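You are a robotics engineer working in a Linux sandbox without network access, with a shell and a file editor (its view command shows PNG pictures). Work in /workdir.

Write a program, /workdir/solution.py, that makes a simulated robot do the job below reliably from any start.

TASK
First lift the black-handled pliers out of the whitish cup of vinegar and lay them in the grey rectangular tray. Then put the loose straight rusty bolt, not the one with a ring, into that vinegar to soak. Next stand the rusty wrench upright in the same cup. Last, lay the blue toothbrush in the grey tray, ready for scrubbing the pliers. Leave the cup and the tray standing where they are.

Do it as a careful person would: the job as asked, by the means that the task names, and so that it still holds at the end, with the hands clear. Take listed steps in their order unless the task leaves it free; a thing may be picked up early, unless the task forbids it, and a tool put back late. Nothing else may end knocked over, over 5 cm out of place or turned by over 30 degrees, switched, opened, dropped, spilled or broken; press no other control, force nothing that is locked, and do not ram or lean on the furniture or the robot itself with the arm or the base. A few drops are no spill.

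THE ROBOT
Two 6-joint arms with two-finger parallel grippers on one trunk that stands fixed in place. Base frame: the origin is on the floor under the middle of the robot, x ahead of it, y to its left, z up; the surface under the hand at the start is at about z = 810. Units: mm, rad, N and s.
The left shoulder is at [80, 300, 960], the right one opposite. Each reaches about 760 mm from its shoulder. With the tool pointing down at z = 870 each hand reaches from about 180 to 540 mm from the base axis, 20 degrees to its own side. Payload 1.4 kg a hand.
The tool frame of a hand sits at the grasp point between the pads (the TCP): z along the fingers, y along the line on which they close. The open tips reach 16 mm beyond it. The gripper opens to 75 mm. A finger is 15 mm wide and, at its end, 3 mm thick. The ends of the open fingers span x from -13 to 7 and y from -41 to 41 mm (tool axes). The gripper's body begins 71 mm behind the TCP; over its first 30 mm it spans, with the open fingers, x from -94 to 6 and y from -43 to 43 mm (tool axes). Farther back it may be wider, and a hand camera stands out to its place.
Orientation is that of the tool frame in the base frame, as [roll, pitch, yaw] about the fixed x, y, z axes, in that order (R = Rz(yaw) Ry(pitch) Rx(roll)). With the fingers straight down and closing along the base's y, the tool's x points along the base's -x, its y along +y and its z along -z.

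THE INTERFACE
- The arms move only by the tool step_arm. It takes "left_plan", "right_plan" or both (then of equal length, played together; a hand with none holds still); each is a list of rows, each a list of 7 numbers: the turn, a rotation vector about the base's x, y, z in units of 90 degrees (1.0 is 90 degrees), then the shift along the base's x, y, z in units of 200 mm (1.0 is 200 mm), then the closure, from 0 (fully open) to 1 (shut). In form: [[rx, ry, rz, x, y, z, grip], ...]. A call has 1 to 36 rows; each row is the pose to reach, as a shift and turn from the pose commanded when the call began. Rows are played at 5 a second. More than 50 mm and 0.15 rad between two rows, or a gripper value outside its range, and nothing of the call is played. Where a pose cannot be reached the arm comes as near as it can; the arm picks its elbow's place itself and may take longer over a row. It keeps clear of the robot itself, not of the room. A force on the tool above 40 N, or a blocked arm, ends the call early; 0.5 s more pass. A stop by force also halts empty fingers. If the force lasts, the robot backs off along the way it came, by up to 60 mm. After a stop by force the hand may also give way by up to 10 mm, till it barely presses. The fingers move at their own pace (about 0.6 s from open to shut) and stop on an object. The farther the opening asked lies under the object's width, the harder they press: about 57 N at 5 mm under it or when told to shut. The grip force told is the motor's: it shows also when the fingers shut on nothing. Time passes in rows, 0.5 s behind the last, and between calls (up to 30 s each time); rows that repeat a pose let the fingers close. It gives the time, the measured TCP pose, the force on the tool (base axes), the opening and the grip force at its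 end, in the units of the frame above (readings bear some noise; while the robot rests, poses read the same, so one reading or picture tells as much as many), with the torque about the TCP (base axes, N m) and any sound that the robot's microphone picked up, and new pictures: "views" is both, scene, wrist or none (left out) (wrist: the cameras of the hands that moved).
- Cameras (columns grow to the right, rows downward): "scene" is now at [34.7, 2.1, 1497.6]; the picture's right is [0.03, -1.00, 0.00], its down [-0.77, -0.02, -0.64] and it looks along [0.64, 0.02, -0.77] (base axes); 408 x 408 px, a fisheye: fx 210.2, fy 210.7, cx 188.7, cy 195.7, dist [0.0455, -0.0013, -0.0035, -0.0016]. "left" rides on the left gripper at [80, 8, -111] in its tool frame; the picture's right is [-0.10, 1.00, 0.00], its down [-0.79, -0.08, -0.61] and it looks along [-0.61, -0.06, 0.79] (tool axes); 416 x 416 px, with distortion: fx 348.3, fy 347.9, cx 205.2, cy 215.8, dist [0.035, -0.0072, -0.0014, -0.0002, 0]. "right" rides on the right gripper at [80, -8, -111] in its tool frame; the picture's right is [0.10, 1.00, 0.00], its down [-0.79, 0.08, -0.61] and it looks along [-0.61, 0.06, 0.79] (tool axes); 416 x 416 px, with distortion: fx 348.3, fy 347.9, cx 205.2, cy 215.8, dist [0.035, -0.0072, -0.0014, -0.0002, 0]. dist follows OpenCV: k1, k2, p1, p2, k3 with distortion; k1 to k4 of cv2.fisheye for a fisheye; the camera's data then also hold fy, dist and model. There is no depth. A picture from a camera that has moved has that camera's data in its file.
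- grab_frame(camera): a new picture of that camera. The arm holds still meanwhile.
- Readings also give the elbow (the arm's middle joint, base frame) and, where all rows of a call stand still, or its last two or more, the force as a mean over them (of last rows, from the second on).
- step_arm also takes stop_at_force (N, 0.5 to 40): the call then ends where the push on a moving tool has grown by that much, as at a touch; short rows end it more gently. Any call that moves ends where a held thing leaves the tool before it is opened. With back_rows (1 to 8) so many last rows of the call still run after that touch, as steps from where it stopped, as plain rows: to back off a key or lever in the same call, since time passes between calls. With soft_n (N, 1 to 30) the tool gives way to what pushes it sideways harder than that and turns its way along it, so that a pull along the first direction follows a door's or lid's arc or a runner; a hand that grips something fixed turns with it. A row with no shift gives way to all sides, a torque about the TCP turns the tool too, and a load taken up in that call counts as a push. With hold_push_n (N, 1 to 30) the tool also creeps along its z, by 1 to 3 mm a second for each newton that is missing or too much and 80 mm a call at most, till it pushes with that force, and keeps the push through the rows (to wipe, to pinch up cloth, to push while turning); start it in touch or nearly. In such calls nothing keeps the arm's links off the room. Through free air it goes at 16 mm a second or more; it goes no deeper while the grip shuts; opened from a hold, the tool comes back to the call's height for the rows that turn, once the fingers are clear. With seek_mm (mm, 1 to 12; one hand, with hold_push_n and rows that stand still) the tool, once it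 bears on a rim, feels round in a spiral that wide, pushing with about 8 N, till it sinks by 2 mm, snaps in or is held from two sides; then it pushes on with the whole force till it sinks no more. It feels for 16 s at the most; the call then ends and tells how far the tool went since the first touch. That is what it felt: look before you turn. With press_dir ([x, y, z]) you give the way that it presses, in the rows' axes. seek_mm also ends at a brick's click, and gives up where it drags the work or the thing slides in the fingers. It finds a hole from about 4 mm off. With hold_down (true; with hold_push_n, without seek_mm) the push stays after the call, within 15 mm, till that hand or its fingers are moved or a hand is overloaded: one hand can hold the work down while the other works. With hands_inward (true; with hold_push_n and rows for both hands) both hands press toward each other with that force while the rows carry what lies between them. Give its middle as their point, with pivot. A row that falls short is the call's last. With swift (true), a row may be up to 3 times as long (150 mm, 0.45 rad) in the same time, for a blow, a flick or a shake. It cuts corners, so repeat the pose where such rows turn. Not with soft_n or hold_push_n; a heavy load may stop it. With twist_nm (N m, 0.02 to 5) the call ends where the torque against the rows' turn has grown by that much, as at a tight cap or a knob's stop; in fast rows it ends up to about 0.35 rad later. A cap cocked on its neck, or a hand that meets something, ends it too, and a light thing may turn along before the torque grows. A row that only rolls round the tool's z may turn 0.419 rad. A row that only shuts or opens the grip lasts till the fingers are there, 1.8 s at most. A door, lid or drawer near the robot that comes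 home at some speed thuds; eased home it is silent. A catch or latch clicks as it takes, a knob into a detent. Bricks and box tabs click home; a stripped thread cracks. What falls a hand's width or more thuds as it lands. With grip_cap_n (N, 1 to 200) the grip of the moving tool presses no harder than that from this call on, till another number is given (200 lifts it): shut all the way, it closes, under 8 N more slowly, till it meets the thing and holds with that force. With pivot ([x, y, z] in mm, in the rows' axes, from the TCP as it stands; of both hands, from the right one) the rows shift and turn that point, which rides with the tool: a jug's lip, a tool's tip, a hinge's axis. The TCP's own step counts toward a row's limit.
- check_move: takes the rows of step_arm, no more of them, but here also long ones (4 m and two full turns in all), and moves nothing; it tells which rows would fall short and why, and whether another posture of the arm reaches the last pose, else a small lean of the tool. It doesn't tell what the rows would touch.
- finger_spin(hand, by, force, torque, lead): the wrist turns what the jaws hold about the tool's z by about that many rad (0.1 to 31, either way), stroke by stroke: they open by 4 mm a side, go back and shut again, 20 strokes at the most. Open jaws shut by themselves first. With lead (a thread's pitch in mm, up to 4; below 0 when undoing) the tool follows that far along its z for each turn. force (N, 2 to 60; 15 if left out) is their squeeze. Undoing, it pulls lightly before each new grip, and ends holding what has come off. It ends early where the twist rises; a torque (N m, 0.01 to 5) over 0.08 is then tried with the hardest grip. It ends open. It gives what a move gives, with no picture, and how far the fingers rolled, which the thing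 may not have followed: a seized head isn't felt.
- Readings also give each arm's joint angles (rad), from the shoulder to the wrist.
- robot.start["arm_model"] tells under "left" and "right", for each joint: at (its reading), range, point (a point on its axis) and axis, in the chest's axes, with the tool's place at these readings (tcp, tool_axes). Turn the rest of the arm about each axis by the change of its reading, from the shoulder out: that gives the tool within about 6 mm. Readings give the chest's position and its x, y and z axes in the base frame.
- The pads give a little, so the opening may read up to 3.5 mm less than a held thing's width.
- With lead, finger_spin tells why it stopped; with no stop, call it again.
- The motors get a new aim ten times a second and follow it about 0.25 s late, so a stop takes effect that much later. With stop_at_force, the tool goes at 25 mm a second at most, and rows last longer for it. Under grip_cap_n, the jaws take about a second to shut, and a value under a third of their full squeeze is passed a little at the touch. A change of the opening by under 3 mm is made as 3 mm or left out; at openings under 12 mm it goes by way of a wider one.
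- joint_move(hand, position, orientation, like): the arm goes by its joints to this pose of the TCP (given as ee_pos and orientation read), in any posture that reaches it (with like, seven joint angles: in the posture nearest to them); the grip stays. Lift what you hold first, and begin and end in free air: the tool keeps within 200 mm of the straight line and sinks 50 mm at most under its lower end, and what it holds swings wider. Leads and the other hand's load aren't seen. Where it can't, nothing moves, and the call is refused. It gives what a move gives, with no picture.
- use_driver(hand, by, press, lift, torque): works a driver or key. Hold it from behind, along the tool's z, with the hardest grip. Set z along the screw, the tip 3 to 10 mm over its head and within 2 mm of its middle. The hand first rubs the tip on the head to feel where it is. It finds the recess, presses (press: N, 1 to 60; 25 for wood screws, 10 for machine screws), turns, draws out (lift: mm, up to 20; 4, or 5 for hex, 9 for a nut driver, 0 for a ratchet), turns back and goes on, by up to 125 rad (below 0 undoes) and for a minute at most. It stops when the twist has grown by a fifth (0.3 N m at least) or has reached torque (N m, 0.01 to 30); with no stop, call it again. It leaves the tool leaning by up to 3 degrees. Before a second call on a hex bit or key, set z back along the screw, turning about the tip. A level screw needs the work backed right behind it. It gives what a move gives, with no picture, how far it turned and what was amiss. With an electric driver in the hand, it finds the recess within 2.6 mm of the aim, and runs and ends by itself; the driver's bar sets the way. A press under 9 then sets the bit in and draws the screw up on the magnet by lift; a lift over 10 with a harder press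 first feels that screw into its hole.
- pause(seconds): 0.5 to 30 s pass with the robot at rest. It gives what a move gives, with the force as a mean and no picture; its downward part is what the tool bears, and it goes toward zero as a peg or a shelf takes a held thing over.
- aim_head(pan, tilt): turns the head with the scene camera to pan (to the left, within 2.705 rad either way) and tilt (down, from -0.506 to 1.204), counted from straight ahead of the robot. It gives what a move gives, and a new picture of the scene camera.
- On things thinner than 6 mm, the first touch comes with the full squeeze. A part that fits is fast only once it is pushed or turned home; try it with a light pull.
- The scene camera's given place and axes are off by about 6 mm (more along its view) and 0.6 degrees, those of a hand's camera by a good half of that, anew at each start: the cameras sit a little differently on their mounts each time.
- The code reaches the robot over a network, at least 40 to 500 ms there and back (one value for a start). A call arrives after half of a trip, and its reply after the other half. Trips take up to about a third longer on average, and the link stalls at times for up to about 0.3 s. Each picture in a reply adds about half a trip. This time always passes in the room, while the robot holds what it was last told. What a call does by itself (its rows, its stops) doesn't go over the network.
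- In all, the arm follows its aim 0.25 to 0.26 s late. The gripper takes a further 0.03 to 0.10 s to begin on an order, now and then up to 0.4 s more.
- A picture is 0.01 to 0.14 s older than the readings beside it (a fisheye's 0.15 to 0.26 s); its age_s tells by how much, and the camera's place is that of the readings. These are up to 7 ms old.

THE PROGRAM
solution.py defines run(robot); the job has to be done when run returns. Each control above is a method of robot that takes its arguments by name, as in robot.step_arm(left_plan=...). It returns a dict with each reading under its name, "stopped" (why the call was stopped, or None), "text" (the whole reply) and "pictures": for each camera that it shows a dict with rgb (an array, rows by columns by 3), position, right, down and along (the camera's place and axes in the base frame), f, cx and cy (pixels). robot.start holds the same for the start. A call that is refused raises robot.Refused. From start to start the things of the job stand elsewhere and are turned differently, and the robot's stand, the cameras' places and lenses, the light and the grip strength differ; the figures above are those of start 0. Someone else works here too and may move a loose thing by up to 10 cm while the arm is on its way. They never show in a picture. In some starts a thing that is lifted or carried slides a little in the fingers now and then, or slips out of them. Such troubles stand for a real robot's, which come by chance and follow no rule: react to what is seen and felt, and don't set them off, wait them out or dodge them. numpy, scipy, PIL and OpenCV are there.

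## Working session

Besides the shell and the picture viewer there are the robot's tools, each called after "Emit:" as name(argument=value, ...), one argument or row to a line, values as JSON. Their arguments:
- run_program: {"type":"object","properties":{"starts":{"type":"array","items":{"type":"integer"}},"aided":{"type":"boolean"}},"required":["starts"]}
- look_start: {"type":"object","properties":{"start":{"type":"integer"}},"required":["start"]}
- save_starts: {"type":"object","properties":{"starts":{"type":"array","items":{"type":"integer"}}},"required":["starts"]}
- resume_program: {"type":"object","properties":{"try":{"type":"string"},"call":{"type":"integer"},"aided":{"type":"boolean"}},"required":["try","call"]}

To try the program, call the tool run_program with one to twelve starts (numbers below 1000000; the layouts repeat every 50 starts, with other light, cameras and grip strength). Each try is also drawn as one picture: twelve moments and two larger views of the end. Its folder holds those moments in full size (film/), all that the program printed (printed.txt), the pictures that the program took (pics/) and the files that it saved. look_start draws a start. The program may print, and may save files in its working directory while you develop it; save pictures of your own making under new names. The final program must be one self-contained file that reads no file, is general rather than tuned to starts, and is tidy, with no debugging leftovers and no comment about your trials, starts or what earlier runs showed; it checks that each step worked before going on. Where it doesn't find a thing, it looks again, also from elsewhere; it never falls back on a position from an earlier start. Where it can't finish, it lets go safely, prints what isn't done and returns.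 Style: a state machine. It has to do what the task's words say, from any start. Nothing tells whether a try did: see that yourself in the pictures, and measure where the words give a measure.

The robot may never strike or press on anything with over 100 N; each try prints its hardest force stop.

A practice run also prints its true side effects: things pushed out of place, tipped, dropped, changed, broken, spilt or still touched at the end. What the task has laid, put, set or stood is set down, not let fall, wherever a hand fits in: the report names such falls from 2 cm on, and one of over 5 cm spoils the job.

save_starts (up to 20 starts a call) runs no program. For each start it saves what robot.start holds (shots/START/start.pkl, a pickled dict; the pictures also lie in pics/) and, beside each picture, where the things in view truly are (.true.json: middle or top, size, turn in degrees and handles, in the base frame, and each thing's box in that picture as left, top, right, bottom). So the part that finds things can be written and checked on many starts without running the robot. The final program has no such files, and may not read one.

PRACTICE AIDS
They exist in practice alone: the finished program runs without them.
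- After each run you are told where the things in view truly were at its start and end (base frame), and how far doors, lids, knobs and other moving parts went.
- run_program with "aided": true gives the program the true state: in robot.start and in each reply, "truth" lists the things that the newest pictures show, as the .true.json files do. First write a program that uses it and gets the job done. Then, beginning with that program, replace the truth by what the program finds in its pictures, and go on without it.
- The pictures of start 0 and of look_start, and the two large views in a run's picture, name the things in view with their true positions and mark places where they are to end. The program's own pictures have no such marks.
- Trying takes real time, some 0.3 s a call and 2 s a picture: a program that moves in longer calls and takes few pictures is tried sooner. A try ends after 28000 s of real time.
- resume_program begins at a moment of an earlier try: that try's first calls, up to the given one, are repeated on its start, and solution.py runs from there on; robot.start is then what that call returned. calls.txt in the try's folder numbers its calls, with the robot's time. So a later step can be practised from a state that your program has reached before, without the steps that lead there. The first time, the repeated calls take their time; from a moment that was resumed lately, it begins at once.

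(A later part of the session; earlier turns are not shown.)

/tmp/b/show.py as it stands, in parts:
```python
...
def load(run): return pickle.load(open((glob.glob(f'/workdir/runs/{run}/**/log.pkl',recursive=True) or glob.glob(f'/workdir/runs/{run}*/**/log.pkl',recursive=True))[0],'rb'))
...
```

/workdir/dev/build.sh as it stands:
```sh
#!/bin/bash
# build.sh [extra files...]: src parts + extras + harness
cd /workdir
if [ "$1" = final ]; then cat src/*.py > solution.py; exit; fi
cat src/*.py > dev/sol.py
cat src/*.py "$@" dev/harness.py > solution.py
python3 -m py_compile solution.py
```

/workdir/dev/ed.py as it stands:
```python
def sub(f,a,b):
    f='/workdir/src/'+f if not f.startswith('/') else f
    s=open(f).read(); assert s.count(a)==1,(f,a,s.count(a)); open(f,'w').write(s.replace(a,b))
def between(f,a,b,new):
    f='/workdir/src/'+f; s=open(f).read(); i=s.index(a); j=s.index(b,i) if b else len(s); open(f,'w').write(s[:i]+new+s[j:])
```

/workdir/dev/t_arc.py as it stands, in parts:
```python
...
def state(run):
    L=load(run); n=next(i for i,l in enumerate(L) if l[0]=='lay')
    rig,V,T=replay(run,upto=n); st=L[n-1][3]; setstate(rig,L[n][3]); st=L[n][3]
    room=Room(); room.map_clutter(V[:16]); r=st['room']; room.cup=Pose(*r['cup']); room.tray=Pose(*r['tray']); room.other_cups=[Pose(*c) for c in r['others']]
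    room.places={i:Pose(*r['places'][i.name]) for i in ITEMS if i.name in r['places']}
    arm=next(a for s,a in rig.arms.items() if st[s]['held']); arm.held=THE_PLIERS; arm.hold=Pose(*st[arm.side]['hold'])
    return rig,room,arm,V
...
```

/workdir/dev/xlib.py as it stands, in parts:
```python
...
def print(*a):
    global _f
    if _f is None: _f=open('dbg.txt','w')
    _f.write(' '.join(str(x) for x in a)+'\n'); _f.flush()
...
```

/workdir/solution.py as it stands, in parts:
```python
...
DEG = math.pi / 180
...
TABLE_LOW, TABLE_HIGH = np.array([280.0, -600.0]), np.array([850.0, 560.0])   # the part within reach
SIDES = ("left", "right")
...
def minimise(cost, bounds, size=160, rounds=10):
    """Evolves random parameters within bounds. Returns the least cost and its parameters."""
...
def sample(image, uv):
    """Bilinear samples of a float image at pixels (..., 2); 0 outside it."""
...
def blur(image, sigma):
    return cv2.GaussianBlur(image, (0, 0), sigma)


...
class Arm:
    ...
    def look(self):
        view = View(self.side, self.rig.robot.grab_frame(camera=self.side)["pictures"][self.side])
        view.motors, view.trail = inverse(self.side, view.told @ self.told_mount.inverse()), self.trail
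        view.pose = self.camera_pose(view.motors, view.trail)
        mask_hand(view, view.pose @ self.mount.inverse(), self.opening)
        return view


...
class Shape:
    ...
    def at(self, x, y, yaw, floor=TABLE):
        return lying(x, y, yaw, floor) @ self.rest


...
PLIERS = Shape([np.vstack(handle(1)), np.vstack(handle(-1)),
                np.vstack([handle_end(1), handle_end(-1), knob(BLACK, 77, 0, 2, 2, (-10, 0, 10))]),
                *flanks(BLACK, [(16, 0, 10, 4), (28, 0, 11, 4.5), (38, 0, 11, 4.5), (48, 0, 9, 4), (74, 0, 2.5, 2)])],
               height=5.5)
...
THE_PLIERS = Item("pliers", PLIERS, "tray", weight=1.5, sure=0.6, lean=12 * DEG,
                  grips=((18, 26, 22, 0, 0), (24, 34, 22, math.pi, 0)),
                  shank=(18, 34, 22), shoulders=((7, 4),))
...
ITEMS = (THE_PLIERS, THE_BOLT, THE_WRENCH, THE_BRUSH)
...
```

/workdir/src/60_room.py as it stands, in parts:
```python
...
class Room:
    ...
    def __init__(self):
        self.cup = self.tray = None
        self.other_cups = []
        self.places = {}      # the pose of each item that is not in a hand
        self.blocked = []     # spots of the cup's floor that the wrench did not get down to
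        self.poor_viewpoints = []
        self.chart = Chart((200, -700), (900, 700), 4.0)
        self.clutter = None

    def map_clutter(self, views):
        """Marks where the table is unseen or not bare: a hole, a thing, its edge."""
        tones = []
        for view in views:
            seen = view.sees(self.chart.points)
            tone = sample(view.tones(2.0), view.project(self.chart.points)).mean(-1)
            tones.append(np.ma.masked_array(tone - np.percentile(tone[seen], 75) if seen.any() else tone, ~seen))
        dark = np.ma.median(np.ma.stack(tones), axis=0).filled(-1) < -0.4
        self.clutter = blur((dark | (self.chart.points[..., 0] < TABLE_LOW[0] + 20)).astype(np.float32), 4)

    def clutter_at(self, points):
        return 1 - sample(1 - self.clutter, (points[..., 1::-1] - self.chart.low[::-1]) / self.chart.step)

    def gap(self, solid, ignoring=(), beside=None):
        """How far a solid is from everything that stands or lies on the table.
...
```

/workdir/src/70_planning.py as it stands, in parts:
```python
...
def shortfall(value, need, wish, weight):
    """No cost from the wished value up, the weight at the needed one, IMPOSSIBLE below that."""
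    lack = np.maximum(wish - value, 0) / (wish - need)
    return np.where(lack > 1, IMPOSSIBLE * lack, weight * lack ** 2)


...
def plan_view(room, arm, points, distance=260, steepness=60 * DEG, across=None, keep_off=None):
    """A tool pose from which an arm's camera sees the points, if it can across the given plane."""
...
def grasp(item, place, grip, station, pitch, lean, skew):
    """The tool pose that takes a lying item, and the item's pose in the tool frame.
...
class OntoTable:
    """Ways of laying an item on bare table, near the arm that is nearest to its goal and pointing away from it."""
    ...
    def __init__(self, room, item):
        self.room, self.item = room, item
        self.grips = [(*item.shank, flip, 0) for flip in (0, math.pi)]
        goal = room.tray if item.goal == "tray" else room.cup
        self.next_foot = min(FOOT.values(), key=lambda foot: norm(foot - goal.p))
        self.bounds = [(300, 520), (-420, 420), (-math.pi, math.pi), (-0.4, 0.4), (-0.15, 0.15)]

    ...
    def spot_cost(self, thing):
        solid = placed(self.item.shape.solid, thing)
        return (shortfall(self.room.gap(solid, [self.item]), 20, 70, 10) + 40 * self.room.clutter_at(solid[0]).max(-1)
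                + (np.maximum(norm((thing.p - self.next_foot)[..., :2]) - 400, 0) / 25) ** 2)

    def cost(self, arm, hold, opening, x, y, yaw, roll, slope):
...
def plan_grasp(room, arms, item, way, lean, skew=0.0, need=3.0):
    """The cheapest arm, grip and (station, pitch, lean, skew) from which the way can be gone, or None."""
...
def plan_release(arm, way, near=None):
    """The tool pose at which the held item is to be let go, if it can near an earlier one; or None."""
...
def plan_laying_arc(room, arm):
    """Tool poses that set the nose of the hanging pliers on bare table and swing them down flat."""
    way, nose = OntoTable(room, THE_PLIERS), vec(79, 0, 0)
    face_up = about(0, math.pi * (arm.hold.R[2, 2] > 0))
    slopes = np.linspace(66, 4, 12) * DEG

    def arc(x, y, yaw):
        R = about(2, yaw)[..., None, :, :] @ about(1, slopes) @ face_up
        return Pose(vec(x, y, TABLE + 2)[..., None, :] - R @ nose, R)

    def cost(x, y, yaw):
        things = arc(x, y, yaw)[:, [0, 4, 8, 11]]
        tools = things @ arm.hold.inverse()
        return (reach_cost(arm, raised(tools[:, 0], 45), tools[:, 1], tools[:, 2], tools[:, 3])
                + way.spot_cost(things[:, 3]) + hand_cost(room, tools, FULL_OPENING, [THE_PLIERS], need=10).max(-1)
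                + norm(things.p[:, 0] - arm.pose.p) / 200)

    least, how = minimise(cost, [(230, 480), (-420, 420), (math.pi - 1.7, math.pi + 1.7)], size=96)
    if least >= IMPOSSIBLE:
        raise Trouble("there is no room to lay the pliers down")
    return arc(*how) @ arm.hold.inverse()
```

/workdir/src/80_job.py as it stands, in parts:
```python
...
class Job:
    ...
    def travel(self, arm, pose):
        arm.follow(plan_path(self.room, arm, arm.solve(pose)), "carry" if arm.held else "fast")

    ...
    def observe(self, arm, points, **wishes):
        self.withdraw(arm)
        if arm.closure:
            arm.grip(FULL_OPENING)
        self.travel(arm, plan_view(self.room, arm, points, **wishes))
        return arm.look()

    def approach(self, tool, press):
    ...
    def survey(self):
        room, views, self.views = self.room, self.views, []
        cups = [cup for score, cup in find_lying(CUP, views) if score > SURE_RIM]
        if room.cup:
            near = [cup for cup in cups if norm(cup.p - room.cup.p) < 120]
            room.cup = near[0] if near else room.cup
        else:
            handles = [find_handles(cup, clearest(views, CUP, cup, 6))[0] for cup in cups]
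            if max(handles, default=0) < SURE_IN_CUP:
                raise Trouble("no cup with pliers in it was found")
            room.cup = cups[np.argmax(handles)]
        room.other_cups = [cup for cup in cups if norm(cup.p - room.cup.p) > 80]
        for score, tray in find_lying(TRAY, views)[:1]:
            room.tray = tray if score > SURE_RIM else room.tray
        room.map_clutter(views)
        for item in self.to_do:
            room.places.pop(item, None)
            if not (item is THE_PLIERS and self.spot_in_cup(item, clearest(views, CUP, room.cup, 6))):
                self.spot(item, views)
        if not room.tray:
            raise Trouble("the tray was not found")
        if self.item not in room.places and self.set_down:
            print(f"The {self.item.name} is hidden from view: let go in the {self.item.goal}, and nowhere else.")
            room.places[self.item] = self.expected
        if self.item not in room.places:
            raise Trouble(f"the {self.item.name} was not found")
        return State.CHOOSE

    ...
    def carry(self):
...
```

```bash
cd /workdir/dev; python3 - <<'E'
from ed import *
sub('60_room.py',"""        self.clutter = None

    def map_clutter(self, views):
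        \"\"\"Marks where the table is unseen or not bare: a hole, a thing, its edge.\"\"\"
""","""        self.clutter = None
        self.front = None     # the x of the table's front edge

    def map_table(self, views):
        \"\"\"Marks where the table is unseen or not bare, and finds its front edge, the step up from the dark floor.\"\"\"
""")
sub('60_room.py',"""        dark = np.ma.median(np.ma.stack(tones), axis=0).filled(-1) < -0.4
        self.clutter = blur((dark | (self.chart.points[..., 0] < TABLE_LOW[0] + 20)).astype(np.float32), 4)
""","""        tone = np.ma.median(np.ma.stack(tones), axis=0)
        self.clutter = blur((tone.filled(-1) < -0.4).astype(np.float32), 4)
        profile = np.ma.median(tone[:60, np.abs(self.chart.points[0, :, 1]) < 300], axis=1).filled(0)
        self.front = self.chart.points[5 + np.convolve(profile, [1] * 5 + [-1] * 5, "valid").argmax(), 0, 0]
""")
sub('80_job.py',"room.map_clutter(views)","room.map_table(views)")
sub('70_planning.py',"self.bounds = [(300, 520), (-420, 420),","self.bounds = [(room.front + 25, room.front + 240), (-420, 420),")
sub('70_planning.py',"""        return (shortfall(self.room.gap(solid, [self.item]), 20, 70, 10) + 40 * self.room.clutter_at(solid[0]).max(-1)
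""","""        return (shortfall(self.room.gap(solid, [self.item]), 20, 70, 10) + 40 * self.room.clutter_at(solid[0]).max(-1)
                + shortfall(solid[0][..., 0].min(-1) - self.room.front, 15, 75, 20)
""")
sub('70_planning.py',"""    least, how = minimise(cost, [(230, 480), (-420, 420), (math.pi - 1.7, math.pi + 1.7)], size=96)
""","""    plans = [minimise(cost, [(room.front, room.front + 240), (-420, 420), (yaw, yaw + 0.7)], size=64)
             for yaw in math.pi + 0.7 * np.arange(-3, 3)]
    least, how = min(plans, key=lambda plan: plan[0])
""")
sub('80_job.py',"""        self.travel(arm, plan_view(self.room, arm, points, **wishes))
        return arm.look()
""","""        pose = plan_view(self.room, arm, points, **wishes)
        try:
            self.travel(arm, pose)
        except Trouble:
            self.room.poor_viewpoints.append((pose @ arm.mount).p)
            raise
        return arm.look()
""")
E
sed -i 's/map_clutter/map_table/' t_*.py; ./build.sh; cp final_v3.py ../solution.py; awk 'length>120' ../src/*.py
cat > t_arc2.py <<'E'
from t_arc import *
import os
runs={}
for r in sorted(os.listdir('../runs')):
    if int(r[:3])>=17 and os.path.exists(f'../runs/{r}/log.pkl') and r[:3] not in('035','036','039','027'): runs[int(r.split('start')[1])%50]=r
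got=[]; _m=sol.minimise
def m(*a,**k):
    r=_m(*a,**k); got.append(r[0]); return r
sol.minimise=m
for lay,run in sorted(runs.items())[int(sys.argv[1])::2]:
    try: rig,room,arm,V=state(run)
    except StopIteration: continue
    out=[]
    for k in range(3):
        got.clear()
        try:
            p=plan_laying_arc(room,arm)[-1]@arm.hold; out.append('%.0f/%.0f'%(min(got),p.carry(PLIERS.points)[:,0].min()-room.front))
        except Trouble: out.append('NONE')
    L=load(run); worst=999
    for i in range(1,len(L)):
        tag,r,k,st=L[i]
        for s in SIDES:
            if st and st[s]['held'] and f'{s}_plan' in k and f'{s}_ee_pos' in r and not r['stopped']:
                x=np.array(k[f'{s}_plan'])[:,3]*200; worst=min(worst,(x-x[-1]+r[f'{s}_ee_pos'][0]).min()-room.front)
    print(lay,arm.side[0],'front',int(room.front),'cost/margin',*out,'carried %.0f'%worst,flush=True)
E
export OMP_NUM_THREADS=1; (timeout 550 python3 t_arc2.py 0 > /tmp/a0.txt 2>&1 & timeout 550 python3 t_arc2.py 1 > /tmp/a1.txt 2>&1; wait); sort -n /tmp/a0.txt /tmp/a1.txt
```

```text
        self.bounds = [(room.front + 25, room.front + 240), (-420, 420), (-math.pi, math.pi), (-0.4, 0.4), (-0.15, 0.15)]
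0 l front 272 cost/margin 7/53 7/53 7/53 carried 69
1 r front 288 cost/margin 4/63 4/63 4/63 carried 61
2 l front 272 cost/margin 7/52 7/54 7/52 carried 71
4 l front 280 cost/margin 15/57 16/55 17/61 carried 63
5 l front 284 cost/margin 8/67 8/67 8/66 carried 37
8 l front 328 cost/margin 8/58 8/60 8/59 carried 46
9 l front 324 cost/margin 2/70 2/71 2/70 carried 68
11 l front 284 cost/margin 5/66 5/68 5/64 carried 55
12 l front 272 cost/margin 4/62 4/62 4/62 carried 81
13 r front 288 cost/margin 4/104 4/104 4/105 carried 33
14 l front 276 cost/margin 13/44 13/42 35/57 carried 58
15 l front 280 cost/margin 13/61 13/61 13/62 carried 85
16 l front 276 cost/margin 24/63 24/63 24/63 carried 39
18 l front 284 cost/margin 2/73 2/73 2/73 carried 68
19 l front 280 cost/margin 11/65 11/64 11/64 carried 74
20 r front 276 cost/margin 3/74 3/75 3/74 carried 56
21 l front 276 cost/margin 5/66 5/66 5/65 carried 63
22 l front 268 cost/margin 77/68 77/67 77/67 carried 37
23 l front 276 cost/margin 21/46 22/43 30/27 carried 48
24 l front 332 cost/margin 33/84 28/71 23/55 carried 27
25 l front 276 cost/margin 4/70 4/69 4/70 carried 76
26 l front 300 cost/margin 11/47 11/47 11/48 carried 33
27 r front 268 cost/margin 3/123 3/124 3/125 carried 19
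28 r front 332 cost/margin 3/71 3/70 3/70 carried 61
29 l front 280 cost/margin 6/69 6/68 6/69 carried 63
30 l front 280 cost/margin 20/35 23/33 20/36 carried 43
31 l front 276 cost/margin 10/48 10/49 10/49 carried 21
32 l front 280 cost/margin 29/45 29/46 29/44 carried 22
33 l front 276 cost/margin 4/63 4/62 4/66 carried 79
34 l front 284 cost/margin 8/74 8/74 8/71 carried 43
41 l front 268 cost/margin 8/53 9/52 8/53 carried 86
42 l front 324 cost/margin 15/40 15/40 15/40 carried 40
```

```bash
cd /workdir/dev; python3 - <<'E'
from ed import *
sub('70_planning.py',"self.bounds = [(room.front + 25, room.front + 240), (-420, 420), (-math.pi, math.pi), (-0.4, 0.4), (-0.15, 0.15)]","self.area = [(room.front, room.front + 240), (-420, 420)]\n        self.bounds = self.area + [(-math.pi, math.pi), (-0.4, 0.4), (-0.15, 0.15)]")
sub('70_planning.py',"""    plans = [minimise(cost, [(room.front, room.front + 240), (-420, 420), (yaw, yaw + 0.7)], size=64)
             for yaw in math.pi + 0.7 * np.arange(-3, 3)]
""","""    plans = [minimise(cost, way.area + [(yaw, yaw + 0.7)], size=64) for yaw in math.pi + 0.7 * np.arange(-3, 3)]
""")
E
./build.sh; cp final_v3.py ../solution.py; awk 'length>120' ../src/*.py
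cat > t_arc3.py <<'E'
from t_arc import *
import os,collections
runs={}
for r in sorted(os.listdir('../runs')):
    if int(r[:3])>=17 and os.path.exists(f'../runs/{r}/log.pkl') and r[:3] not in('035','036','039','027'): runs[int(r.split('start')[1])%50]=r
def chain_(room,arms,item):
    """how many regrasps until the goal, and least margin to the edge"""
    margin=999
    for n in range(4):
        goal=(IntoTray if item.goal=='tray' else IntoCup)(room,item)
        if plan_grasp(room,arms,item,goal,item.lean): return n,margin
        way=OntoTable(room,item); q=plan_grasp(room,arms,item,way,item.lean) or plan_grasp(room,arms,item,way,item.lean,55*DEG)
        if not q: return 'NONE',margin
        a,g,how=q; a.held=item; a.hold=grasp(item,room.places[item],g,*how)[1]; a.rig.reply=dict(a.rig.reply,**{a.side+'_opening':g[2]}); del room.places[item]
        t=plan_release(a,way); a.held=None
        if not t: return 'NOREL',margin
        p=t@a.hold; room.places[item]=item.shape.at(*p.p[:2],p.yaw); margin=min(margin,int(p.carry(item.shape.points)[:,0].min()-room.front))
    return 'MANY',margin
for lay,run in sorted(runs.items())[int(sys.argv[1])::2]:
    rig,room,arm,V=state(run); arms=list(rig.arms.values())
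    p=plan_laying_arc(room,arm)[-1]@arm.hold; arm.held=None; room.places[THE_PLIERS]=PLIERS.at(*p.p[:2],p.yaw); out=[]
    for item in ITEMS:
        if item in room.places: out.append(chain_(room,arms,item)); room.places.pop(item,None)
    print(lay,*['%s'%n+('(%d)'%m if m<999 else '') for n,m in out],end=' | ',flush=True)
E
export OMP_NUM_THREADS=1; (timeout 570 python3 t_arc3.py 0 > /tmp/a0.txt 2>&1 & timeout 570 python3 t_arc3.py 1 > /tmp/a1.txt 2>&1; wait); cat /tmp/a0.txt; echo; cat /tmp/a1.txt
```

```text
0 0 0 0 0 | 2 0 0 0 0 | 5 0 1(74) 0 0 | 9 0 1(70) 0 0 | 12 0 0 0 0 | 14 0 0 0 0 | 16 0 0 0 0 | 19 0 0 0 0 | 21 0 1(69) 0 0 | 23 0 1(89) 0 0 | 25 0 0 0 0 | 27 0 0 1(107) 0 | 29 0 0 0 0 | 31 0 0 0 0 | 33 0 0 0 0 | 41 0 0 0 0 | 
1 0 1(73) 0 0 | 4 0 0 0 0 | 8 0 0 0 0 | 11 0 1(68) 0 0 | 13 0 0 0 0 | 15 0 0 0 0 | 18 0 0 0 0 | 20 0 0 0 0 | 22 0 0 0 0 | 24 0 0 0 0 | 26 0 0 0 0 | 28 0 0 0 0 | 30 0 0 0 0 | 32 0 0 0 0 | 34 0 0 0 0 | 42 0 1(74) 0 0 | 
```

```bash
cd /workdir; dev/build.sh; python3 dev/verify.py 040_start911160:680,61,689,-231 040_start871906:580,129,652,-56 040_start814641:671,110,693,-213 040_start123205:580,85,608,-151; python3 -c "
import cv2; im=cv2.imread('/tmp/s.png'); cv2.imwrite('/tmp/s.png',im[:,440:])"
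```

```text
(no output)
```

View /tmp/s.png

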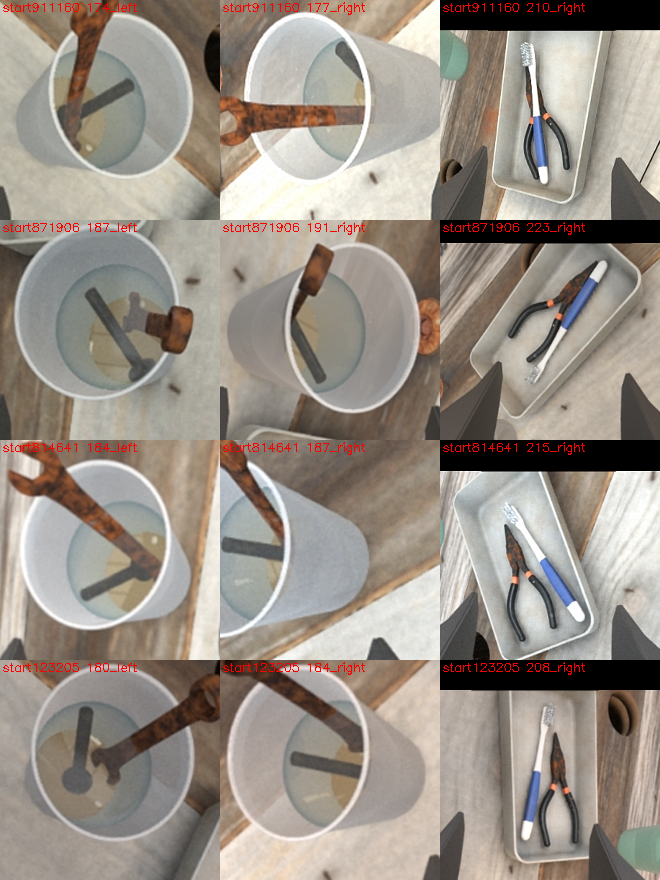

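Emit:
run_program(
  starts=[44929,5022,5024,5030,5032],
  aided=true,
)

```text
start 44929: the program ran to its end; ended at 429 s after 160 calls; force stops 0; side effects: none; picture: runs/042_start44929/film.png
truly, at the start (base frame, mm): long-nose pliers middle [540.0, 54.0, 889.0], turned -155.0 degrees; soaking tray middle [556.0, -207.0, 832.0], turned 84.0 degrees; coach bolt middle [327.0, -167.0, 822.0], turned 26.0 degrees; fish print cup middle [529.0, 60.0, 877.0], turned -90.0 degrees; old wrench middle [386.0, 93.0, 814.0], turned -126.0 degrees; blue toothbrush middle [410.0, -364.0, 818.0], turned -74.0 degrees; eye bolt middle [569.0, 350.0, 814.0], turned -60.0 degrees; pliers handle middle [531.0, 78.0, 893.0], turned to -0.0 degrees (shut 0.0, open 42.0); hinge middle [582.0, 476.0, 813.0], turned -15.0 degrees; dry leaf scrap middle [727.0, 175.0, 811.0], turned -90.0 degrees; rinse cup middle [759.0, -250.0, 877.0], turned -60.0 degrees; plain cup middle [749.0, 400.0, 877.0], turned -90.0 degrees
truly, at the end (base frame, mm): long-nose pliers middle [555.0, -222.0, 819.0], turned 79.0 degrees; soaking tray middle [557.0, -208.0, 832.0], turned 84.0 degrees; fish print cup middle [530.0, 61.0, 877.0], turned -89.0 degrees; old wrench middle [538.0, 53.0, 890.0], turned 149.0 degrees; blue toothbrush middle [537.0, -193.0, 822.0], turned 68.0 degrees; green toothbrush middle [590.0, -600.0, 818.0], turned -70.0 degrees; hinge middle [582.0, 476.0, 813.0], turned -15.0 degrees; eye bolt middle [569.0, 350.0, 814.0], turned -60.0 degrees
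truly, parts that move: pliers handle turns from 0 (shut) to 42 (open) degrees: -0 at the start, -0 to -0 on the way, -0 at the end; dial turns from 0 (shut) to 355 (open) degrees: 0 at the start, 0 to 0 on the way, 0 at the end
Done: the pliers into the tray.
Done: the bolt into the cup.
Done: the wrench into the cup.
Done: the toothbrush into the tray.

start 5022: the program ran to its end; ended at 677 s after 249 calls; force stops 0; side effects: none; picture: runs/042_start5022/film.png
truly, at the start (base frame, mm): long-nose pliers middle [495.0, 104.0, 889.0], turned -155.0 degrees; soaking tray middle [505.0, -205.0, 832.0], turned -97.0 degrees; coach bolt middle [335.0, -102.0, 822.0], turned 156.0 degrees; fish print cup middle [484.0, 110.0, 877.0], turned -90.0 degrees; old wrench middle [348.0, 73.0, 814.0], turned -65.0 degrees; blue toothbrush middle [386.0, -317.0, 818.0], turned -97.0 degrees; eye bolt middle [524.0, 400.0, 814.0], turned -60.0 degrees; pliers handle middle [486.0, 128.0, 893.0], turned to -0.0 degrees (shut 0.0, open 42.0); hinge middle [537.0, 526.0, 813.0], turned -15.0 degrees; green toothbrush middle [590.0, -550.0, 818.0], turned -70.0 degrees; rinse cup middle [714.0, -200.0, 877.0], turned -60.0 degrees
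truly, at the end (base frame, mm): long-nose pliers middle [532.0, -214.0, 819.0], turned -91.0 degrees; soaking tray middle [502.0, -205.0, 832.0], turned -98.0 degrees; fish print cup middle [484.0, 110.0, 877.0], turned -90.0 degrees; old wrench middle [513.0, 95.0, 899.0], turned -50.0 degrees; blue toothbrush middle [482.0, -214.0, 822.0], turned 94.0 degrees; hinge middle [537.0, 526.0, 813.0], turned -15.0 degrees; eye bolt middle [524.0, 400.0, 814.0], turned -60.0 degrees; green toothbrush middle [590.0, -550.0, 818.0], turned -70.0 degrees; pliers handle middle [506.0, -209.0, 819.0], turned to 0.0 degrees (shut 0.0, open 42.0)
truly, parts that move: pliers handle turns from 0 (shut) to 42 (open) degrees: -0 at the start, -0 to -0 on the way, 0 at the end; dial turns from 0 (shut) to 355 (open) degrees: 0 at the start, 0 to 0 on the way, 0 at the end
Done: the pliers into the tray.
Trouble in PICK: the right arm stopped in row 5 (right hand): the held thing left the tool; the commanded pose is now the measured one.
Trouble in PICK: the right arm stopped in row 6 (right hand): the held thing left the tool; the commanded pose is now the measured one.
Done: the bolt into the cup.
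Done: the wrench into the cup.
Done: the toothbrush into the tray.

start 5024: the program ran to its end; ended at 478 s after 160 calls; force stops 0; side effects: none; picture: runs/042_start5024/film.png
truly, at the start (base frame, mm): long-nose pliers middle [641.0, 204.0, 889.0], turned -155.0 degrees; soaking tray middle [682.0, -44.0, 832.0], turned -96.0 degrees; coach bolt middle [378.0, 56.0, 822.0], turned -58.0 degrees; fish print cup middle [630.0, 210.0, 877.0], turned -90.0 degrees; old wrench middle [436.0, 199.0, 814.0], turned -147.0 degrees; soak cup top [630.0, 210.0, 814.0], turned -90.0 degrees; blue toothbrush middle [514.0, -316.0, 818.0], turned 146.0 degrees; pliers handle middle [632.0, 228.0, 893.0], turned to -0.0 degrees (shut 0.0, open 42.0); steel scourer middle [770.0, -500.0, 827.0], turned -90.0 degrees
truly, at the end (base frame, mm): long-nose pliers middle [684.0, -70.0, 819.0], turned 84.0 degrees; soaking tray middle [682.0, -44.0, 832.0], turned -96.0 degrees; fish print cup middle [631.0, 210.0, 877.0], turned -90.0 degrees; old wrench middle [655.0, 233.0, 899.0], turned -121.0 degrees; soak cup top [631.0, 210.0, 814.0], turned -90.0 degrees; blue toothbrush middle [686.0, -49.0, 830.0], turned -75.0 degrees; green toothbrush middle [640.0, -500.0, 818.0], turned -70.0 degrees
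truly, parts that move: pliers handle turns from 0 (shut) to 42 (open) degrees: -0 at the start, -0 to -0 on the way, -0 at the end
Trouble in LAY: the left arm cannot go straight there.
Done: the pliers into the tray.
Done: the bolt into the cup.
Done: the wrench into the cup.
Done: the toothbrush into the tray.

start 5030: the program ran to its end; ended at 532 s after 178 calls; force stops 0; side effects: none; picture: runs/042_start5030/film.png
truly, at the start (base frame, mm): long-nose pliers middle [670.0, 104.0, 889.0], turned -155.0 degrees; soaking tray middle [539.0, -76.0, 832.0], turned 86.0 degrees; coach bolt middle [400.0, 7.0, 822.0], turned -162.0 degrees; fish print cup middle [659.0, 110.0, 877.0], turned -90.0 degrees; old wrench middle [374.0, 160.0, 814.0], turned -5.0 degrees; blue toothbrush middle [507.0, -315.0, 818.0], turned -30.0 degrees; green toothbrush middle [590.0, -550.0, 818.0], turned -70.0 degrees; pliers handle middle [661.0, 128.0, 893.0], turned to -0.0 degrees (shut 0.0, open 42.0)
truly, at the end (base frame, mm): long-nose pliers middle [565.0, -77.0, 819.0], turned -88.0 degrees; soaking tray middle [534.0, -76.0, 832.0], turned 85.0 degrees; fish print cup middle [659.0, 110.0, 877.0], turned -90.0 degrees; old wrench middle [673.0, 78.0, 900.0], turned -59.0 degrees; soak cup top [659.0, 110.0, 814.0], turned -90.0 degrees; blue toothbrush middle [509.0, -76.0, 822.0], turned 95.0 degrees; green toothbrush middle [590.0, -550.0, 818.0], turned -70.0 degrees
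truly, parts that move: pliers handle turns from 0 (shut) to 42 (open) degrees: -0 at the start, -0 to -0 on the way, -0 at the end
Done: the pliers into the tray.
Done: the bolt into the cup.
Trouble in PICK: the fingers closed to 0 mm on the wrench.
Done: the wrench into the cup.
Done: the toothbrush into the tray.

start 5032: the program ran to its end; ended at 498 s after 174 calls; force stops 0; side effects: none; picture: runs/042_start5032/film.png
truly, at the start (base frame, mm): long-nose pliers middle [591.0, 160.0, 889.0], turned -155.0 degrees; soaking tray middle [545.0, -15.0, 832.0], turned -158.0 degrees; coach bolt middle [332.0, -30.0, 822.0], turned -148.0 degrees; fish print cup middle [580.0, 166.0, 877.0], turned -90.0 degrees; old wrench middle [474.0, 294.0, 814.0], turned 157.0 degrees; blue toothbrush middle [389.0, -209.0, 818.0], turned -168.0 degrees; pliers handle middle [582.0, 184.0, 893.0], turned to -0.0 degrees (shut 0.0, open 42.0); green toothbrush middle [590.0, -550.0, 818.0], turned -70.0 degrees; hinge middle [633.0, 582.0, 813.0], turned -15.0 degrees; rinse cup middle [810.0, -144.0, 877.0], turned -60.0 degrees
truly, at the end (base frame, mm): long-nose pliers middle [519.0, -20.0, 819.0], turned -163.0 degrees; soaking tray middle [545.0, -11.0, 832.0], turned -157.0 degrees; fish print cup middle [580.0, 166.0, 877.0], turned -90.0 degrees; old wrench middle [604.0, 165.0, 904.0], turned 169.0 degrees; blue toothbrush middle [549.0, -50.0, 822.0], turned -163.0 degrees; green toothbrush middle [590.0, -550.0, 818.0], turned -70.0 degrees; eye bolt middle [620.0, 456.0, 814.0], turned -60.0 degrees; hinge middle [633.0, 582.0, 813.0], turned -15.0 degrees
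truly, parts that move: pliers handle turns from 0 (shut) to 42 (open) degrees: -0 at the start, -0 to -0 on the way, -0 at the end
Done: the pliers into the tray.
Trouble in PICK: the fingers closed to 0 mm on the bolt.
Done: the bolt into the cup.
Done: the wrench into the cup.
Done: the toothbrush into the tray.
```

```bash
cd /workdir; cp dev/final_v3.py solution.py; cat > /tmp/t2.py <<'E'
import pickle,sys,re,numpy as np
for run,name in(('042_start5030','old wrench'),('042_start5032','coach bolt')):
    D=open(f'/workdir/runs/{run}/dbg.txt').read().split('\n'); k=next(i for i,l in enumerate(D) if 'closed to 0' in l and 'TROUBLE' in l)
    a=max(i for i in range(k) if D[i].startswith('PICK')); print(*[l[:130] for l in D[a:k+2]],sep='\n')
    n0=int(re.search(r'call (\d+)',D[a])[1]); n1=int(re.search(r'call (\d+)',D[k+1])[1])
    log=pickle.load(open(f'/workdir/runs/{run}/log.pkl','rb')); last=None
    for i in range(n0-1,n1+4):
        tag,r,kw,st=log[i]; s=next((s for s in('left','right') if f'{s}_plan' in kw),None)
        t=[(x['centre'],x['yaw']) for x in r.get('truth') or [] if x['name']==name]
        print('  ',i,tag,s and (np.round(r[s+'_ee_pos']).tolist(),r[s+'_opening']),t)
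E
python3 /tmp/t2.py; for r in 44929 5022 5024 5030 5032; do grep -m1 "lying PLIERS" runs/042_start$r/dbg.txt | cut -c1-80; done
```

```text
PICK wrench call 110 pic 26 t=341
   grasp 1 IntoCup ('right', 1, array([-53.4,  -4.6,   2. ,   0. ]))
   #27 again WRENCH 0.87 [372.5 161.2 814. ] yaw -6 moved [0.9 1.1 0. ] -1.1
   settle [-1.9  0.5 -1.1] -> [-0.5 -1.3 -4.6] 4
   closed to 0.0
   TROUBLE the fingers closed to 0 mm on the wrench
RECOVER wrench call 120 pic 27 t=362
   109 seek None [([374.0, 160.0, 814.0], -5.0)]
   110 pick ([305.0, 179.0, 912.0], 75.0) [([374.0, 160.0, 814.0], -5.0)]
   111 pick None [([374.0, 160.0, 814.0], -5.0)]
   112 pick ([304.0, 178.0, 910.0], 33.9) [([374.0, 160.0, 814.0], -5.0)]
   113 pick ([309.0, 182.0, 854.0], 33.9) [([414.0, 209.0, 814.0], -4.0)]
   114 pick ([311.0, 180.0, 854.0], 33.9) [([414.0, 209.0, 814.0], -4.0)]
   115 pick ([312.0, 182.0, 858.0], 33.9) [([414.0, 209.0, 814.0], -4.0)]
   116 pick ([312.0, 183.0, 857.0], 33.9) [([414.0, 209.0, 814.0], -4.0)]
   117 pick ([311.0, 180.0, 852.0], 33.9) [([414.0, 209.0, 814.0], -4.0)]
   118 pick ([312.0, 183.0, 836.0], 33.9) [([414.0, 209.0, 814.0], -4.0)]
   119 pick ([311.0, 171.0, 835.0], 0.0) [([414.0, 209.0, 814.0], -4.0)]
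   120 recover ([310.0, 171.0, 835.0], 0.0) [([414.0, 209.0, 814.0], -4.0)]
   121 recover ([310.0, 172.0, 835.0], 12.0) [([414.0, 209.0, 814.0], -4.0)]
   122 seek ([300.0, 148.0, 938.0], 12.0) [([414.0, 209.0, 814.0], -4.0)]
   123 seek ([281.0, -520.0, 1026.0], 12.0) [([414.0, 209.0, 814.0], -4.0)]
PICK bolt call 84 pic 22 t=225
   grasp 1 IntoCup ('left', 0, array([ 21.5, -12.5,  -0.4,   0. ]))
   #22 again BOLT 0.91 [328.4 -27.1 818.4] yaw -147 moved [0.9 0.9 0. ] -0.0
   settle [-0.5 -0.3 -0.3] -> [-0.5 -0.3 -0.3] 0
   closed to 0.0
   TROUBLE the fingers closed to 0 mm on the bolt
RECOVER bolt call 91 pic 23 t=252
   83 seek None [([332.0, -30.0, 822.0], -148.0)]
   84 pick ([253.0, -523.0, 1020.0], 74.6) [([332.0, -30.0, 822.0], -148.0)]
   85 pick ([292.0, -57.0, 900.0], 75.0) [([332.0, -30.0, 822.0], -148.0)]
   86 pick None [([332.0, -30.0, 822.0], -148.0)]
   87 pick ([292.0, -58.0, 899.0], 32.2) [([332.0, -30.0, 822.0], -148.0)]
   88 pick ([303.0, -47.0, 843.0], 32.2) [([381.0, -58.0, 818.0], -180.0)]
   89 pick ([305.0, -46.0, 828.0], 31.8) [([381.0, -58.0, 818.0], -180.0)]
   90 pick ([306.0, -47.0, 828.0], 0.0) [([381.0, -58.0, 818.0], -180.0)]
   91 recover ([306.0, -47.0, 829.0], 0.0) [([381.0, -58.0, 818.0], -180.0)]
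   92 recover ([306.0, -46.0, 829.0], 12.0) [([381.0, -58.0, 818.0], -180.0)]
   93 seek ([301.0, -42.0, 911.0], 12.0) [([381.0, -58.0, 818.0], -180.0)]
   94 seek ([256.0, 529.0, 1018.0], 12.0) [([381.0, -58.0, 818.0], -180.0)]
   #11 lying PLIERS 0.88 [392.2 -33.  815.5] yaw 73 next [0.51, 0.45]
   #12 lying PLIERS 0.89 [ 471.5 -466.2  815.5] yaw 113 next [0.5, 0.39]
   #11 lying PLIERS 0.90 [440.1   3.6 815.5] yaw 78 next [0.46, 0.43]
   #11 lying PLIERS 0.93 [341.1 -66.5 815.5] yaw 99 next [0.45, 0.44]
   #12 lying PLIERS 0.87 [388.8  79.9 815.5] yaw -151 next [0.46, 0.42]
```

```bash
cd /workdir; dev/build.sh final; cp solution.py dev/final_v4.py; python3 -m py_compile solution.py; diff dev/final_v3.py solution.py | grep -c '^[<>]'; awk 'length>120' solution.py; grep -nE "open\(|pickle|truth|dbg" solution.py; python3 -c "
import random; r=random.SystemRandom(); L=[29]+r.sample([l for l in range(50) if l not in(29,39,31,9,13,15)],4); print([50*r.randrange(200,19000)+l for l in L],L)"
```

```text
27
[226729, 607576, 111590, 738730, 530685] [29, 26, 40, 30, 35]
```

Emit:
run_program(
  starts=[842989,606931,413109,849663,409265],
  aided=false,
)

```text
start 842989: the program ran to its end; ended at 481 s after 164 calls; force stops 0; side effects: none; picture: runs/043_start842989/film.png
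truly, at the start (base frame, mm): long-nose pliers middle [591.0, 64.0, 889.0], turned -155.0 degrees; soaking tray middle [615.0, -144.0, 832.0], turned -118.0 degrees; coach bolt middle [359.0, -158.0, 822.0], turned 71.0 degrees; fish print cup middle [580.0, 70.0, 877.0], turned -90.0 degrees; old wrench middle [360.0, 91.0, 814.0], turned 32.0 degrees; blue toothbrush middle [363.0, -371.0, 818.0], turned -161.0 degrees; eye bolt middle [620.0, 360.0, 814.0], turned -60.0 degrees; pliers handle middle [582.0, 88.0, 893.0], turned to -0.0 degrees (shut 0.0, open 42.0); green toothbrush middle [590.0, -550.0, 818.0], turned -70.0 degrees; dry leaf scrap middle [727.0, 225.0, 811.0], turned -90.0 degrees; rinse cup middle [810.0, -240.0, 877.0], turned -60.0 degrees; plain cup middle [800.0, 410.0, 877.0], turned -90.0 degrees
truly, at the end (base frame, mm): long-nose pliers middle [612.0, -164.0, 819.0], turned 59.0 degrees; soaking tray middle [615.0, -144.0, 832.0], turned -118.0 degrees; fish print cup middle [579.0, 70.0, 877.0], turned -90.0 degrees; old wrench middle [558.0, 55.0, 896.0], turned 69.0 degrees; blue toothbrush middle [598.0, -143.0, 822.0], turned -132.0 degrees; green toothbrush middle [590.0, -550.0, 818.0], turned -70.0 degrees; hinge middle [633.0, 486.0, 813.0], turned -15.0 degrees
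truly, parts that move: pliers handle turns from 0 (shut) to 42 (open) degrees: -0 at the start, -0 to -0 on the way, -0 at the end
Done: the pliers into the tray.
Done: the bolt into the cup.
Done: the wrench into the cup.
Done: the toothbrush into the tray.

start 606931: the program ran to its end; ended at 556 s after 195 calls; force stops 0; side effects: none; picture: runs/043_start606931/film.png
truly, at the start (base frame, mm): long-nose pliers middle [545.0, 154.0, 889.0], turned -155.0 degrees; soaking tray middle [563.0, -9.0, 832.0], turned 176.0 degrees; coach bolt middle [385.0, 48.0, 822.0], turned 95.0 degrees; fish print cup middle [534.0, 160.0, 877.0], turned -90.0 degrees; old wrench middle [325.0, 325.0, 814.0], turned 67.0 degrees; blue toothbrush middle [472.0, -328.0, 818.0], turned 78.0 degrees; pliers handle middle [536.0, 178.0, 893.0], turned to -0.0 degrees (shut 0.0, open 42.0); green toothbrush middle [590.0, -500.0, 818.0], turned -70.0 degrees; rinse cup middle [764.0, -150.0, 877.0], turned -60.0 degrees; plain cup middle [754.0, 500.0, 877.0], turned -90.0 degrees
truly, at the end (base frame, mm): long-nose pliers middle [539.0, -4.0, 819.0], turned 173.0 degrees; soaking tray middle [563.0, -9.0, 832.0], turned 176.0 degrees; fish print cup middle [535.0, 160.0, 877.0], turned -90.0 degrees; old wrench middle [563.0, 143.0, 899.0], turned 173.0 degrees; blue toothbrush middle [552.0, -35.0, 822.0], turned -11.0 degrees; eye bolt middle [574.0, 450.0, 814.0], turned -60.0 degrees; green toothbrush middle [590.0, -500.0, 818.0], turned -70.0 degrees; hinge middle [587.0, 576.0, 813.0], turned -15.0 degrees
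truly, parts that move: pliers handle turns from 0 (shut) to 42 (open) degrees: -0 at the start, -0 to -0 on the way, -0 at the end
Done: the pliers into the tray.
Trouble in PICK: the right arm stopped in row 7 (right hand): the held thing left the tool; the commanded pose is now the measured one.
Done: the bolt into the cup.
Trouble in PICK: the left arm stopped in row 6 (left hand): the held thing left the tool; the commanded pose is now the measured one.
Done: the wrench into the cup.
Done: the toothbrush into the tray.

start 413109: the program ran to its end; ended at 622 s after 209 calls; force stops 0; side effects: none; picture: runs/043_start413109/film.png
truly, at the start (base frame, mm): long-nose pliers middle [641.0, 201.0, 889.0], turned -155.0 degrees; soaking tray middle [660.0, 76.0, 832.0], turned 1.0 degrees; coach bolt middle [615.0, -43.0, 822.0], turned 27.0 degrees; fish print cup middle [630.0, 207.0, 877.0], turned -90.0 degrees; old wrench middle [391.0, 234.0, 814.0], turned 178.0 degrees; soak cup top [630.0, 207.0, 814.0], turned -90.0 degrees; blue toothbrush middle [548.0, -186.0, 818.0], turned -82.0 degrees; pliers handle middle [632.0, 225.0, 893.0], turned to -0.0 degrees (shut 0.0, open 42.0); green toothbrush middle [640.0, -500.0, 818.0], turned -70.0 degrees
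truly, at the end (base frame, mm): long-nose pliers middle [644.0, 76.0, 819.0], turned 178.0 degrees; soaking tray middle [660.0, 76.0, 832.0], turned 1.0 degrees; fish print cup middle [631.0, 207.0, 877.0], turned -89.0 degrees; old wrench middle [642.0, 210.0, 890.0], turned -155.0 degrees; blue toothbrush middle [640.0, 52.0, 822.0], turned 167.0 degrees; green toothbrush middle [640.0, -500.0, 818.0], turned -70.0 degrees
truly, parts that move: pliers handle turns from 0 (shut) to 42 (open) degrees: -0 at the start, -0 to -0 on the way, -0 at the end
Done: the pliers into the tray.
Done: the bolt into the cup.
Done: the wrench into the cup.
Trouble in CARRY: the right arm stopped in row 7 (right hand): the held thing left the tool; the commanded pose is now the measured one.
Done: the toothbrush into the tray.

start 849663: the program ran to its end; ended at 411 s after 151 calls; force stops 0; side effects: none; picture: runs/043_start849663/film.png
truly, at the start (base frame, mm): long-nose pliers middle [591.0, -16.0, 889.0], turned -155.0 degrees; soaking tray middle [608.0, -309.0, 832.0], turned -179.0 degrees; coach bolt middle [334.0, -207.0, 822.0], turned -125.0 degrees; fish print cup middle [580.0, -10.0, 877.0], turned -90.0 degrees; old wrench middle [382.0, -3.0, 814.0], turned -65.0 degrees; eye bolt middle [620.0, 280.0, 814.0], turned -60.0 degrees; hinge middle [633.0, 406.0, 813.0], turned -15.0 degrees; pliers handle middle [582.0, 8.0, 893.0], turned to -0.0 degrees (shut 0.0, open 42.0); plain cup middle [800.0, 330.0, 877.0], turned -90.0 degrees; rinse cup middle [810.0, -320.0, 877.0], turned -60.0 degrees
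truly, at the end (base frame, mm): long-nose pliers middle [587.0, -339.0, 819.0], turned -172.0 degrees; soaking tray middle [608.0, -306.0, 832.0], turned 180.0 degrees; fish print cup middle [583.0, -11.0, 877.0], turned -90.0 degrees; old wrench middle [615.0, 5.0, 900.0], turned -134.0 degrees; blue toothbrush middle [590.0, -287.0, 822.0], turned 12.0 degrees; green toothbrush middle [590.0, -600.0, 818.0], turned -70.0 degrees; pliers handle middle [588.0, -313.0, 819.0], turned to -0.0 degrees (shut 0.0, open 42.0)
truly, parts that move: pliers handle turns from 0 (shut) to 42 (open) degrees: -0 at the start, -0 to -0 on the way, -0 at the end; dial turns from 0 (shut) to 355 (open) degrees: 0 at the start, 0 to 0 on the way, 0 at the end
Done: the pliers into the tray.
Done: the bolt into the cup.
Done: the wrench into the cup.
Done: the toothbrush into the tray.

start 409265: the program ran to its end; ended at 449 s after 158 calls; force stops 0; side effects: long-nose pliers was let fall 3 cm into its place; picture: runs/043_start409265/film.png
truly, at the start (base frame, mm): long-nose pliers middle [655.0, 154.0, 889.0], turned -155.0 degrees; soaking tray middle [721.0, -43.0, 832.0], turned 86.0 degrees; coach bolt middle [415.0, -73.0, 822.0], turned 161.0 degrees; fish print cup middle [644.0, 160.0, 877.0], turned -90.0 degrees; old wrench middle [516.0, 338.0, 814.0], turned -52.0 degrees; blue toothbrush middle [431.0, -241.0, 818.0], turned -134.0 degrees; green toothbrush middle [590.0, -500.0, 818.0], turned -70.0 degrees; pliers handle middle [646.0, 178.0, 893.0], turned to -0.0 degrees (shut 0.0, open 42.0); dry leaf scrap middle [727.0, 275.0, 811.0], turned -90.0 degrees
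truly, at the end (base frame, mm): long-nose pliers middle [743.0, -54.0, 819.0], turned -80.0 degrees; soaking tray middle [720.0, -43.0, 832.0], turned 86.0 degrees; fish print cup middle [643.0, 160.0, 877.0], turned -90.0 degrees; old wrench middle [632.0, 139.0, 896.0], turned 93.0 degrees; soak cup top [643.0, 160.0, 814.0], turned -90.0 degrees; blue toothbrush middle [697.0, -58.0, 822.0], turned 105.0 degrees; green toothbrush middle [590.0, -500.0, 818.0], turned -70.0 degrees
truly, parts that move: pliers handle turns from 0 (shut) to 42 (open) degrees: -0 at the start, -0 to -0 on the way, 0 at the end
Done: the pliers into the tray.
Done: the bolt into the cup.
Done: the wrench into the cup.
Done: the toothbrush into the tray.
```

```bash
cd /workdir; python3 dev/verify.py 043_start842989:579,70,615,-144 043_start606931:535,160,563,-9 043_start413109:631,207,660,76 043_start849663:583,-11,608,-306 043_start409265:643,160,720,-43; python3 - <<'E'
import cv2,glob,numpy as np
im=cv2.imread('/tmp/s.png')[:,440:]
F=sorted(f for f in glob.glob('runs/043_start409265/pics/*.png') if int(f.split('/')[-1][:3])>56)[:6]; print([f.split('/')[-1] for f in F])
T=[cv2.resize(cv2.imread(f),(275,275),interpolation=cv2.INTER_AREA) for f in F[:4]]
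cv2.imwrite('/tmp/s.png',np.hstack([im,np.vstack(T)]))
E
```

```text
['073_left.png', '077_right.png', '088_left.png', '102_right.png', '105_right.png', '119_left.png']
```

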